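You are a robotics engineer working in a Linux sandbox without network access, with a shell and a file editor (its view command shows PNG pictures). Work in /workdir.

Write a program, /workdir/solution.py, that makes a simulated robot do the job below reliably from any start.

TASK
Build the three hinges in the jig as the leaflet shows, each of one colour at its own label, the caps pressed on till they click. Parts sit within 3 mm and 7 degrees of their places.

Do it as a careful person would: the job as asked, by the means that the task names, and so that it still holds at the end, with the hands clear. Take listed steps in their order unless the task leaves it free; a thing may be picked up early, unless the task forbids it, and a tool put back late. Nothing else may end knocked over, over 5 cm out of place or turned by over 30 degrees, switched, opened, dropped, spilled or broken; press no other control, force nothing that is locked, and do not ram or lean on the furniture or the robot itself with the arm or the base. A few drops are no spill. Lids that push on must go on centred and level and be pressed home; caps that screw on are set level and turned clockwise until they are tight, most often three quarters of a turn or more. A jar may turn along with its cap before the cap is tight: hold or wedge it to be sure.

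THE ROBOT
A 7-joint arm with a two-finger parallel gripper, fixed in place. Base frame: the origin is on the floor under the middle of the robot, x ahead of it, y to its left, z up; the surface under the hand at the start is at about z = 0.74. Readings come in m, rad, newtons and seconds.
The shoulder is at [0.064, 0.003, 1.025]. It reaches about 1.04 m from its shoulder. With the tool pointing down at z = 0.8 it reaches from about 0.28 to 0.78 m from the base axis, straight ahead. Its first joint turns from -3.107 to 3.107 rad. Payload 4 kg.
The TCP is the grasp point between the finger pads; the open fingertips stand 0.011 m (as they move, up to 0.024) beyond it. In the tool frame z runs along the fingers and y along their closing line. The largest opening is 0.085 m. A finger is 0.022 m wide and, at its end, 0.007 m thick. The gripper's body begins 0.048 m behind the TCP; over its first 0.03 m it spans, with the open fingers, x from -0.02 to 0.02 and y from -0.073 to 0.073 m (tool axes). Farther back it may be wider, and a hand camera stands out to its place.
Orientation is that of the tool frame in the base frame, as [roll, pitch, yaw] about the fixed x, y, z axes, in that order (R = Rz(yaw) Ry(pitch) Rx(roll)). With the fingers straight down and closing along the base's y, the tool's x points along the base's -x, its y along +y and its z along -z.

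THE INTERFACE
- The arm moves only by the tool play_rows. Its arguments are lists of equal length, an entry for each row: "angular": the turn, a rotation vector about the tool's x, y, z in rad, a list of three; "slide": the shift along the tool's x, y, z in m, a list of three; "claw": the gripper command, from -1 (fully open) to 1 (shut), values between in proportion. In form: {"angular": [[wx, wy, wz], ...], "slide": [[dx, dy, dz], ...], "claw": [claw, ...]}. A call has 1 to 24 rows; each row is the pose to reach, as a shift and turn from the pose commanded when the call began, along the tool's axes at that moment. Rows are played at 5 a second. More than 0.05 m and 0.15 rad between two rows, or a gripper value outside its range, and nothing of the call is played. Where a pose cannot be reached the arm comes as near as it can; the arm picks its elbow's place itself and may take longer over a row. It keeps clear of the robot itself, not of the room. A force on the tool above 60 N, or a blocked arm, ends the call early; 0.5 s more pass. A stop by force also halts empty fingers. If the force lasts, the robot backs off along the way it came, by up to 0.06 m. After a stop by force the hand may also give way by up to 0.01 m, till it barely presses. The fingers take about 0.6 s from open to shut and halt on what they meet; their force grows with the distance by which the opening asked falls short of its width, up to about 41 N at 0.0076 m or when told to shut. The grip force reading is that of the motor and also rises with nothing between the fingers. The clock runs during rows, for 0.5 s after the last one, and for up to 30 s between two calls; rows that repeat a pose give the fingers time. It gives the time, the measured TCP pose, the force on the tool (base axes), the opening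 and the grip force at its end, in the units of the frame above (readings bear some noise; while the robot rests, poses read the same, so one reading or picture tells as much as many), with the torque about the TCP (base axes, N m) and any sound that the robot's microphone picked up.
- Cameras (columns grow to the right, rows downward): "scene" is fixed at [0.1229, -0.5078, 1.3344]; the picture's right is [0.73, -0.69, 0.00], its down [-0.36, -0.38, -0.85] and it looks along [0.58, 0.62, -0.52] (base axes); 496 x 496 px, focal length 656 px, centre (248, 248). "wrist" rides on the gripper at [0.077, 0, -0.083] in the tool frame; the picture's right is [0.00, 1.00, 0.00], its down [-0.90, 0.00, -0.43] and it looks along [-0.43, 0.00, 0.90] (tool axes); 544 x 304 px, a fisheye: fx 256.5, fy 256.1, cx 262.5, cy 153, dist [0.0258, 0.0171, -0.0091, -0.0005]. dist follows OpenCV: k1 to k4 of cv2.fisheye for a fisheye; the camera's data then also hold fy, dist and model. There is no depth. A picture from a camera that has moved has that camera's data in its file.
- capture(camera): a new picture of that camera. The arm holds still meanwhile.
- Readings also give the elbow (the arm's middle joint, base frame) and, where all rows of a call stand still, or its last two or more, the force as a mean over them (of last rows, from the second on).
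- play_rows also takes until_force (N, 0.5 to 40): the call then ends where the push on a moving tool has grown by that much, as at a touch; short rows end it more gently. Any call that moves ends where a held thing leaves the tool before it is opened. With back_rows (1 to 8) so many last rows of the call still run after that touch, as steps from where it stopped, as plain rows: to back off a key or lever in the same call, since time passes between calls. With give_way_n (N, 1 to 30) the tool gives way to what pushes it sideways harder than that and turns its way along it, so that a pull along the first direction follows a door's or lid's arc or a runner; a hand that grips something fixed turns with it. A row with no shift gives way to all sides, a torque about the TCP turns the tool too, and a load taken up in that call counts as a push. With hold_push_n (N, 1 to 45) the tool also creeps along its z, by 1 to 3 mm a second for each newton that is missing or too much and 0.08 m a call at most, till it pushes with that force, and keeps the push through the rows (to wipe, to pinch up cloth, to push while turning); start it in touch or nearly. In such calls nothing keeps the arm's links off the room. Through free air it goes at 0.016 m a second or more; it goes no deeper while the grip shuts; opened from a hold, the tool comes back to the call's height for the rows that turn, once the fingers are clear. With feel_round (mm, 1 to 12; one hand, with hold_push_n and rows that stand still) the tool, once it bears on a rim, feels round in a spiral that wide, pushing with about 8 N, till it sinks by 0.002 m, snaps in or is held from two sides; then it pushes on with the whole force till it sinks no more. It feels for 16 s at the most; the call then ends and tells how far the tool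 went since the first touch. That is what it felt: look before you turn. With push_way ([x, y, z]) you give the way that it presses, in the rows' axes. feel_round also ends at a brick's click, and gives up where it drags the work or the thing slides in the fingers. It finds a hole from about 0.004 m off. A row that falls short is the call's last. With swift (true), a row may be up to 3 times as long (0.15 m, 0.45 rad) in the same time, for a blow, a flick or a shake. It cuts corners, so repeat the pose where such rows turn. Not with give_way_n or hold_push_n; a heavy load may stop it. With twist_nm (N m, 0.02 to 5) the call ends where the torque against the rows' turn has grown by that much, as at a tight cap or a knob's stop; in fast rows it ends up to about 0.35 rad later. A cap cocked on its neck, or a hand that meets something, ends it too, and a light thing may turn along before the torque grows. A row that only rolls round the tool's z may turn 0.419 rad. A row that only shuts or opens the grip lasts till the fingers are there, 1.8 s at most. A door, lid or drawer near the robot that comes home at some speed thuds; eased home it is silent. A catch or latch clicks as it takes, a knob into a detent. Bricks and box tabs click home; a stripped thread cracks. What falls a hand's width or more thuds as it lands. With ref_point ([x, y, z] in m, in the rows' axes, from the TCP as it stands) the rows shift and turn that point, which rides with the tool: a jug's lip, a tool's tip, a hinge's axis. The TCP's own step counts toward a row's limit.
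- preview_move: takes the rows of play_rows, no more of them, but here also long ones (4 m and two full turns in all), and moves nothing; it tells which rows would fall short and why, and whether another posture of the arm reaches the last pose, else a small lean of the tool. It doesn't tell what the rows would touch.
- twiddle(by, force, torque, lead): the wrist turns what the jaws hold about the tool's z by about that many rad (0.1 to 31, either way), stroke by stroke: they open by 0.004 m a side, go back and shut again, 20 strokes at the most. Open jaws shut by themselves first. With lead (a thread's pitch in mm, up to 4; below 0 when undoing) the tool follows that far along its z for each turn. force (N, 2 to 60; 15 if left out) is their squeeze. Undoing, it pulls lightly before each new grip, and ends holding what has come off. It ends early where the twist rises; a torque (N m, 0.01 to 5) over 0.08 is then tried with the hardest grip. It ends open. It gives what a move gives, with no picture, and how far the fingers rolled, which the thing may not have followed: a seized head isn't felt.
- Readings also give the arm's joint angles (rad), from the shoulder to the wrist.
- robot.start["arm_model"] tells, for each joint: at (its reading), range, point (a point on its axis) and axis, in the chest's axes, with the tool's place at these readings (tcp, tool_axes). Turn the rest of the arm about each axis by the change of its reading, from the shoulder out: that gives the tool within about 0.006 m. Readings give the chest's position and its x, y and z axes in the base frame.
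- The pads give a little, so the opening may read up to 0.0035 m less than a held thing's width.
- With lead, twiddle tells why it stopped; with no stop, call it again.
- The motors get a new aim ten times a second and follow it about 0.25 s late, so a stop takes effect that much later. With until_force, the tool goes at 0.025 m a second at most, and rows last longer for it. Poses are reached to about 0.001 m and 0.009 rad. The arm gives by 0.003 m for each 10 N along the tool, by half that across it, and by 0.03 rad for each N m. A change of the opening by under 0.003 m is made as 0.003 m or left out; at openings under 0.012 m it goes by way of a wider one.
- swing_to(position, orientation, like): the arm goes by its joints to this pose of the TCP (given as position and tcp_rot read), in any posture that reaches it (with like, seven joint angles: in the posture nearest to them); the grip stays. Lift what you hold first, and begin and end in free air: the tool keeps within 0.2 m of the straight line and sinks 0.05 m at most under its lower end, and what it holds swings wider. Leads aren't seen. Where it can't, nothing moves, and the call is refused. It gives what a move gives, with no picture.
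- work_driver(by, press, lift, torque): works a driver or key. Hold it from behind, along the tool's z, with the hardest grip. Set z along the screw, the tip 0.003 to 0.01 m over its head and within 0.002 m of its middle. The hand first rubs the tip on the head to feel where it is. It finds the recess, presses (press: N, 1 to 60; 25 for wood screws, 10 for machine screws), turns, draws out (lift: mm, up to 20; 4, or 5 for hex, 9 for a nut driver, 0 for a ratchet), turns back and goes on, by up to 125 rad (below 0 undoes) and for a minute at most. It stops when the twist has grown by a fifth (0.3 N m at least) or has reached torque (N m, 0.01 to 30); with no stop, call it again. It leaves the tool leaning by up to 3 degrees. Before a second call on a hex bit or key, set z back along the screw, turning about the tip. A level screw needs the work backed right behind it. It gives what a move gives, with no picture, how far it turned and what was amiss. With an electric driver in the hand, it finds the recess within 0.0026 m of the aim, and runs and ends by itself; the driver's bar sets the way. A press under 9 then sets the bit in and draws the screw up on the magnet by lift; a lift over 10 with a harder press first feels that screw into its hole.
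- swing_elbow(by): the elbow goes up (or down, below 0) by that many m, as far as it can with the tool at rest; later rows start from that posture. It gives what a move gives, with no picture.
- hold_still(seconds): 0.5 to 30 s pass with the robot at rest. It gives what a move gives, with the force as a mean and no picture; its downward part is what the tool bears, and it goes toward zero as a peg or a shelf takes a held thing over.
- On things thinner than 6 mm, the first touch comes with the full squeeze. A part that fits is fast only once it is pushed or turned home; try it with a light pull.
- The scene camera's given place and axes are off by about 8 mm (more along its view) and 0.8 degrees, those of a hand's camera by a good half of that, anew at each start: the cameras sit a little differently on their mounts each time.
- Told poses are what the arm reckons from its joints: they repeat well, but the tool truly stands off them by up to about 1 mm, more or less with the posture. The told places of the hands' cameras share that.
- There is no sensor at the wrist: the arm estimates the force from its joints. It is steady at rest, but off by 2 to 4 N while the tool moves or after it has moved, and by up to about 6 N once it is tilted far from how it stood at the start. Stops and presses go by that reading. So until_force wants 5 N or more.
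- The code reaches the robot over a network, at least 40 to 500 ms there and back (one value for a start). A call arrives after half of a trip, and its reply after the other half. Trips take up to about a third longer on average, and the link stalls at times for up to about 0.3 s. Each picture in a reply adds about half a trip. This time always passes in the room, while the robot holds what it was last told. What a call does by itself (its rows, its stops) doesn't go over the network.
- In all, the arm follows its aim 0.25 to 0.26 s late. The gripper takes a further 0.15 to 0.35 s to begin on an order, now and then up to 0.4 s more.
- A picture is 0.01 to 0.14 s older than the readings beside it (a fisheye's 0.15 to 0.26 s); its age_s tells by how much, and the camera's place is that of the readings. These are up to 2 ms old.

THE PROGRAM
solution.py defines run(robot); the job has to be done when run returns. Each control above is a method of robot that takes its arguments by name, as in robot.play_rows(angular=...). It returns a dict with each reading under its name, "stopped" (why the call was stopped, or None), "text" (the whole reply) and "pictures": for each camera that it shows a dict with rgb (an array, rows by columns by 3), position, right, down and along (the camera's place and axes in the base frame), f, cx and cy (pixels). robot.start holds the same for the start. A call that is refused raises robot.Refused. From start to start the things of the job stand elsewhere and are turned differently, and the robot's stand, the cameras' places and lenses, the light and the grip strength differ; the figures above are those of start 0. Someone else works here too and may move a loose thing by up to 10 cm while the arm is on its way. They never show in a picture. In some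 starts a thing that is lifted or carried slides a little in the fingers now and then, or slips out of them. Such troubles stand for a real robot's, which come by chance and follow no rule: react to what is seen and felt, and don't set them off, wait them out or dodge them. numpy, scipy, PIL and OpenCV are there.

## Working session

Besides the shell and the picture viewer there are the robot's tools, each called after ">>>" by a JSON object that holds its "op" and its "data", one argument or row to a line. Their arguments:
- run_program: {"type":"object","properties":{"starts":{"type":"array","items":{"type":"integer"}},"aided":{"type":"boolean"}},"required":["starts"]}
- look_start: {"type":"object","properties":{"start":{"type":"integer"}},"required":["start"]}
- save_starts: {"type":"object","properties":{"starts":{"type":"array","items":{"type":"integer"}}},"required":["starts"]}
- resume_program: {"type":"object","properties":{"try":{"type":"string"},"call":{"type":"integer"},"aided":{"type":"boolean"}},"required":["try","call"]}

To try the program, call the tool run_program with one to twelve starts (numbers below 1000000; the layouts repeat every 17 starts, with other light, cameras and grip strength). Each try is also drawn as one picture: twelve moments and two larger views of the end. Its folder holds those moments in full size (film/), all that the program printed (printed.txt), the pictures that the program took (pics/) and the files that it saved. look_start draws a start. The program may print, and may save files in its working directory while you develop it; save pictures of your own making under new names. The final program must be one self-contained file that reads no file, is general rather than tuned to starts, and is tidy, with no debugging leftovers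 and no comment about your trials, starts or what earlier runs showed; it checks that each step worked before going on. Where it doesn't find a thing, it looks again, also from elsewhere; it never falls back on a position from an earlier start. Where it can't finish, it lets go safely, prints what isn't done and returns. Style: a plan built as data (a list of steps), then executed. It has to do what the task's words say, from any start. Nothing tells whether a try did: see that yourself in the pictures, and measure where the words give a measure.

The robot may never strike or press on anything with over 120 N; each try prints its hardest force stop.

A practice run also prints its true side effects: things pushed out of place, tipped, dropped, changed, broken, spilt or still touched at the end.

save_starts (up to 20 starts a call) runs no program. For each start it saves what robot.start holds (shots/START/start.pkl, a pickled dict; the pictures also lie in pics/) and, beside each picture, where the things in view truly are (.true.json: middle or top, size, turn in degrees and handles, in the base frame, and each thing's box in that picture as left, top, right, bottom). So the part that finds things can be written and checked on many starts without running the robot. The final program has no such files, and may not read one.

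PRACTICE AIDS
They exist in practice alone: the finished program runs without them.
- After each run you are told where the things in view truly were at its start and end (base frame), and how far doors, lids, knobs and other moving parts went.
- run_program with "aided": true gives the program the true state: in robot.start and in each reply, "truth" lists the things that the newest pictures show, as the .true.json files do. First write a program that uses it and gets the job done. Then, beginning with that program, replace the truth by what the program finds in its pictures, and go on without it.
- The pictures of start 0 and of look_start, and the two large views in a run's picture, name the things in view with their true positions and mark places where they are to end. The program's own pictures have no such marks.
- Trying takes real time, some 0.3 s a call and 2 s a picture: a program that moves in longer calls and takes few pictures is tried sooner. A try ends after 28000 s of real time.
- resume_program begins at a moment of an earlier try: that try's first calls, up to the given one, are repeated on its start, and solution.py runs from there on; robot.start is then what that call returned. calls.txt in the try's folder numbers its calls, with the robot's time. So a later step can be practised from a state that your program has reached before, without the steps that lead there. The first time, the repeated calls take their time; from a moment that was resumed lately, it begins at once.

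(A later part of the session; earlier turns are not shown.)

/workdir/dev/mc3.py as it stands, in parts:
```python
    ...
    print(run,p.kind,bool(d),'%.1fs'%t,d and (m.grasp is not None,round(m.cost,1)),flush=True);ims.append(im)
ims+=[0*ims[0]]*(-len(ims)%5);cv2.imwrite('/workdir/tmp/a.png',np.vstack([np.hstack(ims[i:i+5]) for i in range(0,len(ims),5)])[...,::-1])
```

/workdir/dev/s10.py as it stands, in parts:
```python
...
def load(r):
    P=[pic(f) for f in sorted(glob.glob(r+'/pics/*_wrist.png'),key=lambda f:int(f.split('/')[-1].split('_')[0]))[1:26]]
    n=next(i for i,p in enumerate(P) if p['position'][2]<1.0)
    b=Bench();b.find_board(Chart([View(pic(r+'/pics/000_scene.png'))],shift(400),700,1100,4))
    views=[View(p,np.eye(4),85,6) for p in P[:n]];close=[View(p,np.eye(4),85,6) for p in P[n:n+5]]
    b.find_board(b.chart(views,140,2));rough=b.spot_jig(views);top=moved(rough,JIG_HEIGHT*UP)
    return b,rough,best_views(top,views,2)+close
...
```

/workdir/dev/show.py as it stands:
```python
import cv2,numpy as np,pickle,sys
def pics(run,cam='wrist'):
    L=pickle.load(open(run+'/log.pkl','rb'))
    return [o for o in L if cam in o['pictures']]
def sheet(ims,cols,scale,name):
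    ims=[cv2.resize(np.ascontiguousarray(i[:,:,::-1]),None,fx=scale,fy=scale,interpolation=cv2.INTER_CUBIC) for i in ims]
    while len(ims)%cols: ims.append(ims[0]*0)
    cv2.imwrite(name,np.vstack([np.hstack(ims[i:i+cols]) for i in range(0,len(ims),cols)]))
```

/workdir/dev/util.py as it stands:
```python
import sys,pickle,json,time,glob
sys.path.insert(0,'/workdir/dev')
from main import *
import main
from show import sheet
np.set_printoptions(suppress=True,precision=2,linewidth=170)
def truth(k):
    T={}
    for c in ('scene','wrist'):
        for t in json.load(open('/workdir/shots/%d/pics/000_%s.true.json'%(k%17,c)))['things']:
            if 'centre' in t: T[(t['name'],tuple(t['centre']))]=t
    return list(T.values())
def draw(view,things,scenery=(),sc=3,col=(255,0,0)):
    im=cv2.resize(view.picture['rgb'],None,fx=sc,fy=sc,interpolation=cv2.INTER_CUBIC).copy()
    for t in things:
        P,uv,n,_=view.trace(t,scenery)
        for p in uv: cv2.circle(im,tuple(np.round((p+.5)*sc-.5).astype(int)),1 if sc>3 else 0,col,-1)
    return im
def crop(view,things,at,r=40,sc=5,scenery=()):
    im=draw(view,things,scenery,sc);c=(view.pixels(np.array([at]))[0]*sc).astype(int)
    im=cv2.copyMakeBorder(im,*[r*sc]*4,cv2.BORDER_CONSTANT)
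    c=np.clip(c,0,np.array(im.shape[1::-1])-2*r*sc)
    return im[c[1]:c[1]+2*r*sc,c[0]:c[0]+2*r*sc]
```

>>> {"op": "run_program", "data": {
  "starts": [2047,2049,2051,2053,2056,2057]
}}

```text
start 2047: the program ran to its end; ended at 1050 s after 589 calls; force stops 0; side effects: none; picture: runs/030_start2047/film.png
truly, at the start (base frame, m): hinge jig middle [0.69, 0.03, 0.761], turned -90.0 degrees; square hinge leaf middle [0.656, 0.311, 0.768], turned 169.0 degrees; hinge pin middle [0.59, 0.19, 0.776], turned -90.0 degrees; bearing washer middle [0.59, 0.058, 0.761], turned -90.0 degrees; round hinge leaf middle [0.79, -0.243, 0.768], turned 35.0 degrees; square hinge leaf middle [0.499, 0.258, 0.746], turned -90.0 degrees; hinge pin middle [0.59, 0.148, 0.776], turned -90.0 degrees; bearing washer middle [0.59, 0.01, 0.761], turned -90.0 degrees; round hinge leaf middle [0.646, -0.314, 0.768], turned 172.0 degrees; square hinge leaf middle [0.79, 0.27, 0.768], turned 0.0 degrees; hinge pin middle [0.59, 0.106, 0.776], turned -90.0 degrees; bearing washer middle [0.59, -0.038, 0.761], turned -90.0 degrees; round hinge leaf middle [0.556, -0.306, 0.768], turned -86.0 degrees; hinge cap middle [0.59, -0.129, 0.762], turned -90.0 degrees; hinge cap middle [0.585, -0.212, 0.759], turned -178.0 degrees; hinge cap middle [0.59, -0.086, 0.762], turned -90.0 degrees
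truly, at the end (base frame, m): hinge jig middle [0.69, 0.03, 0.761], turned -90.0 degrees; square hinge leaf middle [0.696, 0.117, 0.778], turned -90.0 degrees; bearing washer middle [0.696, 0.135, 0.798], turned -76.0 degrees; round hinge leaf middle [0.697, 0.151, 0.819], turned 90.0 degrees; square hinge leaf middle [0.696, 0.017, 0.778], turned -91.0 degrees; bearing washer middle [0.696, 0.035, 0.798], turned -91.0 degrees; round hinge leaf middle [0.697, 0.05, 0.819], turned 89.0 degrees; square hinge leaf middle [0.696, -0.083, 0.778], turned -91.0 degrees; bearing washer middle [0.696, -0.065, 0.798], turned -43.0 degrees; round hinge leaf middle [0.696, -0.049, 0.819], turned 90.0 degrees; hinge cap middle [0.697, 0.135, 0.842], turned -15.0 degrees; hinge cap middle [0.697, 0.035, 0.842], turned -98.0 degrees; hinge cap middle [0.696, -0.065, 0.842], turned -74.0 degrees; hinge kit board middle [0.66, 0.03, 0.753], turned -90.0 degrees
The three hinges are built.

start 2049: the program ran to its end; ended at 687 s after 425 calls; force stops 0; side effects: none; picture: runs/030_start2049/film.png
truly, at the start (base frame, m): hinge jig middle [0.64, 0.23, 0.761], turned -90.0 degrees; square hinge leaf middle [0.634, 0.531, 0.768], turned -175.0 degrees; hinge pin middle [0.54, 0.39, 0.776], turned -90.0 degrees; bearing washer middle [0.54, 0.258, 0.761], turned -90.0 degrees; round hinge leaf middle [0.712, -0.02, 0.768], turned 147.0 degrees; square hinge leaf middle [0.505, 0.432, 0.768], turned 37.0 degrees; hinge pin middle [0.54, 0.348, 0.776], turned -90.0 degrees; bearing washer middle [0.54, 0.21, 0.761], turned -90.0 degrees; round hinge leaf middle [0.586, -0.003, 0.768], turned 147.0 degrees; square hinge leaf middle [0.683, 0.452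, 0.768], turned -25.0 degrees; hinge pin middle [0.54, 0.306, 0.776], turned -90.0 degrees; bearing washer middle [0.54, 0.162, 0.761], turned -90.0 degrees; round hinge leaf middle [0.527, -0.056, 0.768], turned 160.0 degrees; hinge cap middle [0.54, 0.071, 0.762], turned -90.0 degrees; hinge cap middle [0.54, 0.028, 0.762], turned -90.0 degrees; hinge cap middle [0.54, 0.114, 0.762], turned -90.0 degrees
truly, at the end (base frame, m): hinge jig middle [0.64, 0.23, 0.761], turned -90.0 degrees; square hinge leaf middle [0.646, 0.317, 0.778], turned -90.0 degrees; bearing washer middle [0.646, 0.235, 0.798], turned -103.0 degrees; round hinge leaf middle [0.646, 0.35, 0.819], turned 90.0 degrees; square hinge leaf middle [0.646, 0.217, 0.778], turned -91.0 degrees; bearing washer middle [0.646, 0.335, 0.798], turned -90.0 degrees; round hinge leaf middle [0.647, 0.251, 0.819], turned 90.0 degrees; square hinge leaf middle [0.646, 0.117, 0.778], turned -90.0 degrees; bearing washer middle [0.646, 0.135, 0.798], turned -123.0 degrees; round hinge leaf middle [0.647, 0.15, 0.819], turned 89.0 degrees; hinge cap middle [0.646, 0.335, 0.842], turned -120.0 degrees; hinge cap middle [0.646, 0.236, 0.842], turned -75.0 degrees; hinge cap middle [0.647, 0.135, 0.842], turned -90.0 degrees; hinge kit board middle [0.61, 0.23, 0.753], turned -90.0 degrees
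The three hinges are built.

start 2051: the program ran to its end; ended at 764 s after 427 calls; force stops 0; side effects: none; picture: runs/030_start2051/film.png
truly, at the start (base frame, m): hinge jig middle [0.69, -0.02, 0.761], turned -90.0 degrees; square hinge leaf middle [0.664, 0.207, 0.768], turned 85.0 degrees; hinge pin middle [0.59, 0.14, 0.776], turned -90.0 degrees; bearing washer middle [0.59, 0.008, 0.761], turned -90.0 degrees; round hinge leaf middle [0.786, -0.273, 0.768], turned 10.0 degrees; square hinge leaf middle [0.565, 0.185, 0.768], turned 18.0 degrees; hinge pin middle [0.59, 0.098, 0.776], turned -90.0 degrees; bearing washer middle [0.59, -0.04, 0.761], turned -90.0 degrees; round hinge leaf middle [0.679, -0.277, 0.768], turned 156.0 degrees; square hinge leaf middle [0.804, 0.281, 0.768], turned 27.0 degrees; hinge pin middle [0.59, 0.056, 0.776], turned -90.0 degrees; bearing washer middle [0.59, -0.088, 0.761], turned -90.0 degrees; round hinge leaf middle [0.58, -0.28, 0.768], turned 88.0 degrees; hinge cap middle [0.59, -0.179, 0.762], turned -90.0 degrees; hinge cap middle [0.59, -0.222, 0.762], turned -90.0 degrees; hinge cap middle [0.59, -0.136, 0.762], turned -90.0 degrees
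truly, at the end (base frame, m): hinge jig middle [0.69, -0.02, 0.761], turned -90.0 degrees; square hinge leaf middle [0.696, 0.066, 0.778], turned -90.0 degrees; bearing washer middle [0.696, -0.115, 0.798], turned -106.0 degrees; round hinge leaf middle [0.696, 0.1, 0.819], turned 90.0 degrees; square hinge leaf middle [0.696, -0.034, 0.778], turned -90.0 degrees; bearing washer middle [0.696, -0.015, 0.798], turned -91.0 degrees; round hinge leaf middle [0.696, 0.0, 0.819], turned 91.0 degrees; square hinge leaf middle [0.696, -0.133, 0.778], turned -90.0 degrees; bearing washer middle [0.696, 0.085, 0.798], turned -27.0 degrees; round hinge leaf middle [0.697, -0.099, 0.819], turned 90.0 degrees; hinge cap middle [0.696, 0.084, 0.842], turned -14.0 degrees; hinge cap middle [0.697, -0.015, 0.842], turned -61.0 degrees; hinge cap middle [0.697, -0.115, 0.842], turned -90.0 degrees; hinge kit board middle [0.66, -0.02, 0.753], turned -90.0 degrees
The three hinges are built.

start 2053: the program ran to its end; ended at 977 s after 486 calls; force stops 0; side effects: none; picture: runs/030_start2053/film.png
truly, at the start (base frame, m): hinge jig middle [0.69, -0.07, 0.761], turned -90.0 degrees; square hinge leaf middle [0.673, 0.204, 0.768], turned -28.0 degrees; hinge pin middle [0.59, 0.09, 0.776], turned -90.0 degrees; bearing washer middle [0.59, -0.042, 0.761], turned -90.0 degrees; round hinge leaf middle [0.785, -0.365, 0.768], turned 72.0 degrees; square hinge leaf middle [0.508, 0.159, 0.765], turned -178.0 degrees; hinge pin middle [0.59, 0.048, 0.776], turned -90.0 degrees; bearing washer middle [0.59, -0.09, 0.761], turned -90.0 degrees; round hinge leaf middle [0.708, -0.412, 0.768], turned 21.0 degrees; square hinge leaf middle [0.764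, 0.221, 0.768], turned 130.0 degrees; hinge pin middle [0.59, 0.006, 0.776], turned -90.0 degrees; bearing washer middle [0.59, -0.138, 0.761], turned -90.0 degrees; round hinge leaf middle [0.563, -0.406, 0.768], turned -112.0 degrees; hinge cap middle [0.59, -0.229, 0.762], turned -90.0 degrees; hinge cap middle [0.59, -0.272, 0.762], turned -90.0 degrees; hinge cap middle [0.59, -0.186, 0.762], turned -90.0 degrees
truly, at the end (base frame, m): hinge jig middle [0.69, -0.07, 0.761], turned -90.0 degrees; square hinge leaf middle [0.696, 0.017, 0.778], turned -90.0 degrees; bearing washer middle [0.697, -0.165, 0.798], turned -106.0 degrees; round hinge leaf middle [0.697, 0.05, 0.819], turned 90.0 degrees; square hinge leaf middle [0.696, -0.084, 0.778], turned -90.0 degrees; bearing washer middle [0.696, -0.065, 0.798], turned -73.0 degrees; round hinge leaf middle [0.696, -0.05, 0.819], turned 91.0 degrees; square hinge leaf middle [0.696, -0.183, 0.778], turned -91.0 degrees; bearing washer middle [0.696, 0.034, 0.798], turned -42.0 degrees; round hinge leaf middle [0.696, -0.149, 0.819], turned 90.0 degrees; hinge cap middle [0.697, 0.035, 0.842], turned -30.0 degrees; hinge cap middle [0.696, -0.065, 0.842], turned -62.0 degrees; hinge cap middle [0.696, -0.165, 0.842], turned -89.0 degrees; hinge kit board middle [0.66, -0.07, 0.753], turned -90.0 degrees
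The three hinges are built.

start 2056: the program ran to its end; ended at 1273 s after 681 calls; force stops 0; side effects: none; picture: runs/030_start2056/film.png
truly, at the start (base frame, m): hinge jig middle [0.668, 0.006, 0.761], turned -70.0 degrees; square hinge leaf middle [0.576, 0.259, 0.768], turned 109.0 degrees; hinge pin middle [0.54, 0.19, 0.776], turned -90.0 degrees; bearing washer middle [0.54, 0.058, 0.761], turned -90.0 degrees; round hinge leaf middle [0.692, -0.23, 0.768], turned 82.0 degrees; square hinge leaf middle [0.466, 0.26, 0.752], turned 19.0 degrees; hinge pin middle [0.54, 0.148, 0.776], turned -90.0 degrees; bearing washer middle [0.54, 0.01, 0.761], turned -90.0 degrees; round hinge leaf middle [0.661, -0.332, 0.768], turned 165.0 degrees; square hinge leaf middle [0.691, 0.276, 0.768], turned -11.0 degrees; hinge pin middle [0.54, 0.106, 0.776], turned -90.0 degrees; bearing washer middle [0.54, -0.038, 0.761], turned -90.0 degrees; round hinge leaf middle [0.501, -0.267, 0.768], turned 113.0 degrees; hinge cap middle [0.54, -0.129, 0.762], turned -90.0 degrees; hinge cap middle [0.563, -0.207, 0.759], turned 19.0 degrees; hinge cap middle [0.54, -0.086, 0.762], turned -90.0 degrees
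truly, at the end (base frame, m): hinge jig middle [0.668, 0.006, 0.761], turned -70.0 degrees; square hinge leaf middle [0.644, 0.09, 0.778], turned -70.0 degrees; bearing washer middle [0.672, 0.013, 0.798], turned -84.0 degrees; round hinge leaf middle [0.633, 0.121, 0.819], turned 110.0 degrees; square hinge leaf middle [0.678, -0.004, 0.778], turned -71.0 degrees; bearing washer middle [0.707, -0.081, 0.798], turned -100.0 degrees; round hinge leaf middle [0.668, 0.027, 0.819], turned 110.0 degrees; square hinge leaf middle [0.713, -0.098, 0.778], turned -71.0 degrees; bearing washer middle [0.638, 0.107, 0.798], turned -37.0 degrees; round hinge leaf middle [0.701, -0.067, 0.819], turned 111.0 degrees; hinge cap middle [0.638, 0.107, 0.842], turned -24.0 degrees; hinge cap middle [0.673, 0.013, 0.842], turned -92.0 degrees; hinge cap middle [0.707, -0.081, 0.842], turned -84.0 degrees; hinge kit board middle [0.61, 0.03, 0.753], turned -90.0 degrees; hinge leaflet middle [0.878, 0.037, 0.873], turned -89.0 degrees
left for later: the square leaf slipped out of the hand
put the square leaf on hinge 2: the square leaf slipped out of the hand
The three hinges are built.

start 2057: the program ran to its end; ended at 921 s after 470 calls; force stops 0; side effects: none; picture: runs/030_start2057/film.png
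truly, at the start (base frame, m): hinge jig middle [0.69, 0.13, 0.761], turned -90.0 degrees; square hinge leaf middle [0.654, 0.352, 0.768], turned 174.0 degrees; hinge pin middle [0.59, 0.29, 0.776], turned -90.0 degrees; bearing washer middle [0.59, 0.158, 0.761], turned -90.0 degrees; round hinge leaf middle [0.717, -0.12, 0.768], turned -180.0 degrees; square hinge leaf middle [0.548, 0.316, 0.768], turned 83.0 degrees; hinge pin middle [0.59, 0.248, 0.776], turned -90.0 degrees; bearing washer middle [0.59, 0.11, 0.761], turned -90.0 degrees; round hinge leaf middle [0.645, -0.226, 0.768], turned 80.0 degrees; square hinge leaf middle [0.737, 0.392, 0.768], turned -162.0 degrees; hinge pin middle [0.59, 0.206, 0.776], turned -90.0 degrees; bearing washer middle [0.59, 0.062, 0.761], turned -90.0 degrees; round hinge leaf middle [0.573, -0.229, 0.768], turned -84.0 degrees; hinge cap middle [0.59, -0.029, 0.762], turned -90.0 degrees; hinge cap middle [0.591, -0.095, 0.759], turned 4.0 degrees; hinge cap middle [0.59, 0.014, 0.762], turned -90.0 degrees
truly, at the end (base frame, m): hinge jig middle [0.69, 0.13, 0.761], turned -90.0 degrees; square hinge leaf middle [0.696, 0.217, 0.778], turned -90.0 degrees; bearing washer middle [0.696, 0.035, 0.798], turned -107.0 degrees; round hinge leaf middle [0.697, 0.25, 0.819], turned 89.0 degrees; square hinge leaf middle [0.696, 0.117, 0.778], turned -91.0 degrees; bearing washer middle [0.696, 0.135, 0.798], turned -92.0 degrees; round hinge leaf middle [0.697, 0.151, 0.819], turned 89.0 degrees; square hinge leaf middle [0.696, 0.017, 0.778], turned -90.0 degrees; bearing washer middle [0.696, 0.235, 0.798], turned -124.0 degrees; round hinge leaf middle [0.697, 0.05, 0.819], turned 89.0 degrees; hinge cap middle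 [0.697, 0.235, 0.842], turned -15.0 degrees; hinge cap middle [0.697, 0.135, 0.842], turned -68.0 degrees; hinge cap middle [0.697, 0.035, 0.842], turned -90.0 degrees; hinge kit board middle [0.66, 0.13, 0.753], turned -90.0 degrees
The three hinges are built.
```

```bash
cd /workdir && md5sum solution.py && cmp solution.py runs/030_start2057/solution.py && cmp solution.py runs/029_start2042/solution.py && echo same; grep -c slipped runs/0{29,30}_*/printed.txt; grep -v "slipped\|are built" runs/0{29,30}_*/printed.txt; dev/py - <<'E'
from util import *
from PIL import Image
tiles=[]
for r in sorted(glob.glob('/workdir/runs/0[23][90]_start20*')):
    W=sorted(glob.glob(r+'/pics/*_wrist.png'),key=lambda f:int(f.split('/')[-1].split('_')[0]))
    t=np.hstack([np.array(Image.open(f).convert('RGB'))[:250,10:-110] for f in (W[-3],W[-1])]).copy()
    cv2.putText(t,r[-4:],(4,20),0,.7,(255,255,0),2);tiles.append(t)
cv2.imwrite('/workdir/tmp/a.png',np.vstack([np.hstack(tiles[i:i+2]) for i in range(0,12,2)])[...,::-1])
E
```

```text
97af636d3281ccb42a777c6f662b2112  solution.py
same
runs/029_start2042/printed.txt:0
runs/029_start2043/printed.txt:1
runs/029_start2044/printed.txt:2
runs/029_start2045/printed.txt:2
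runs/029_start2046/printed.txt:5
runs/029_start2048/printed.txt:0
runs/030_start2047/printed.txt:0
runs/030_start2049/printed.txt:0
runs/030_start2051/printed.txt:0
runs/030_start2053/printed.txt:0
runs/030_start2056/printed.txt:2
runs/030_start2057/printed.txt:0
runs/029_start2045/printed.txt:put the round leaf on hinge 1: there is no way for the hand
```

View /workdir/tmp/a.png

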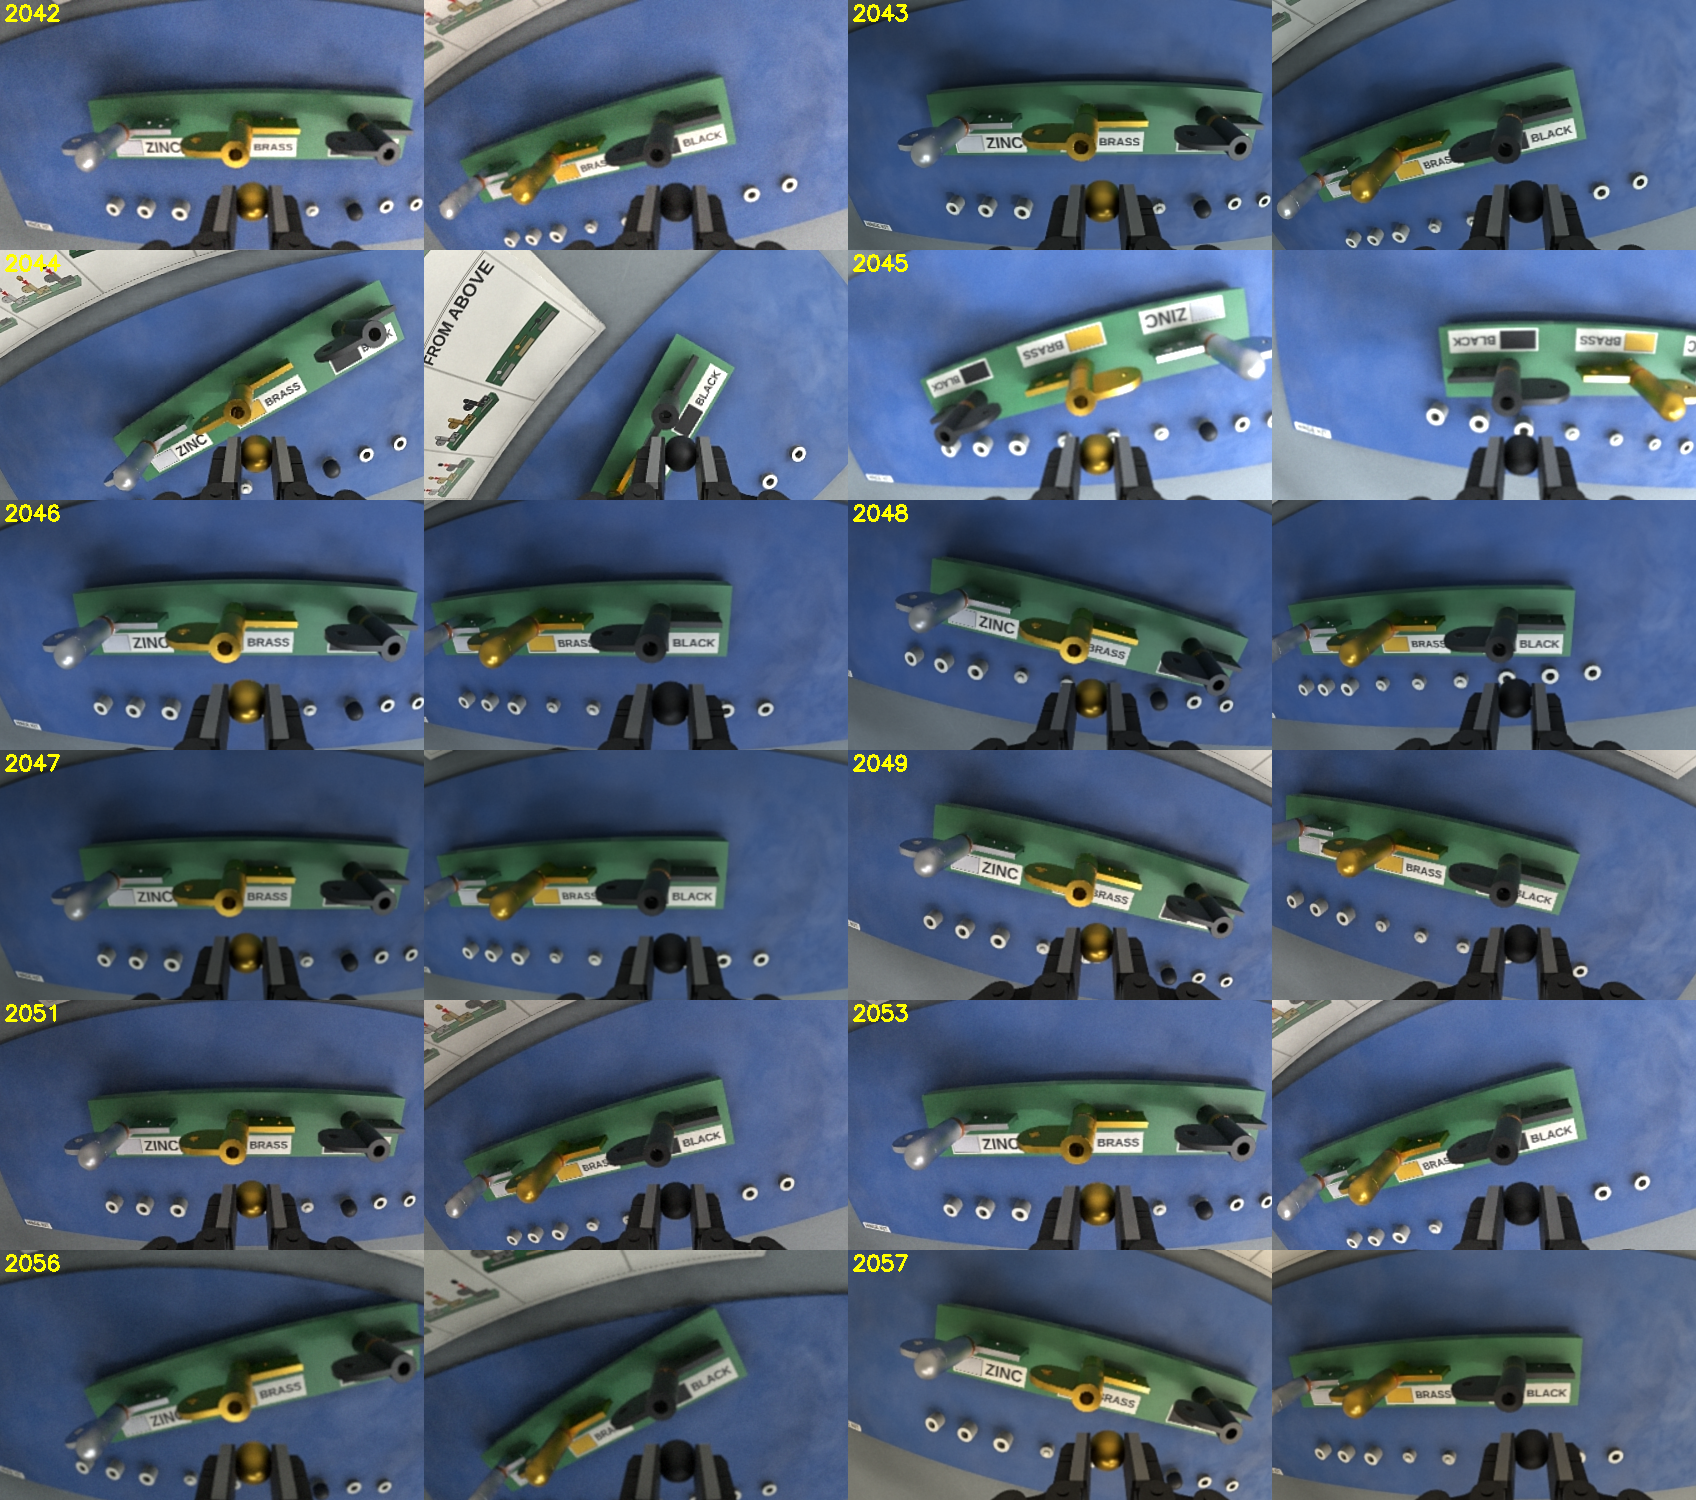

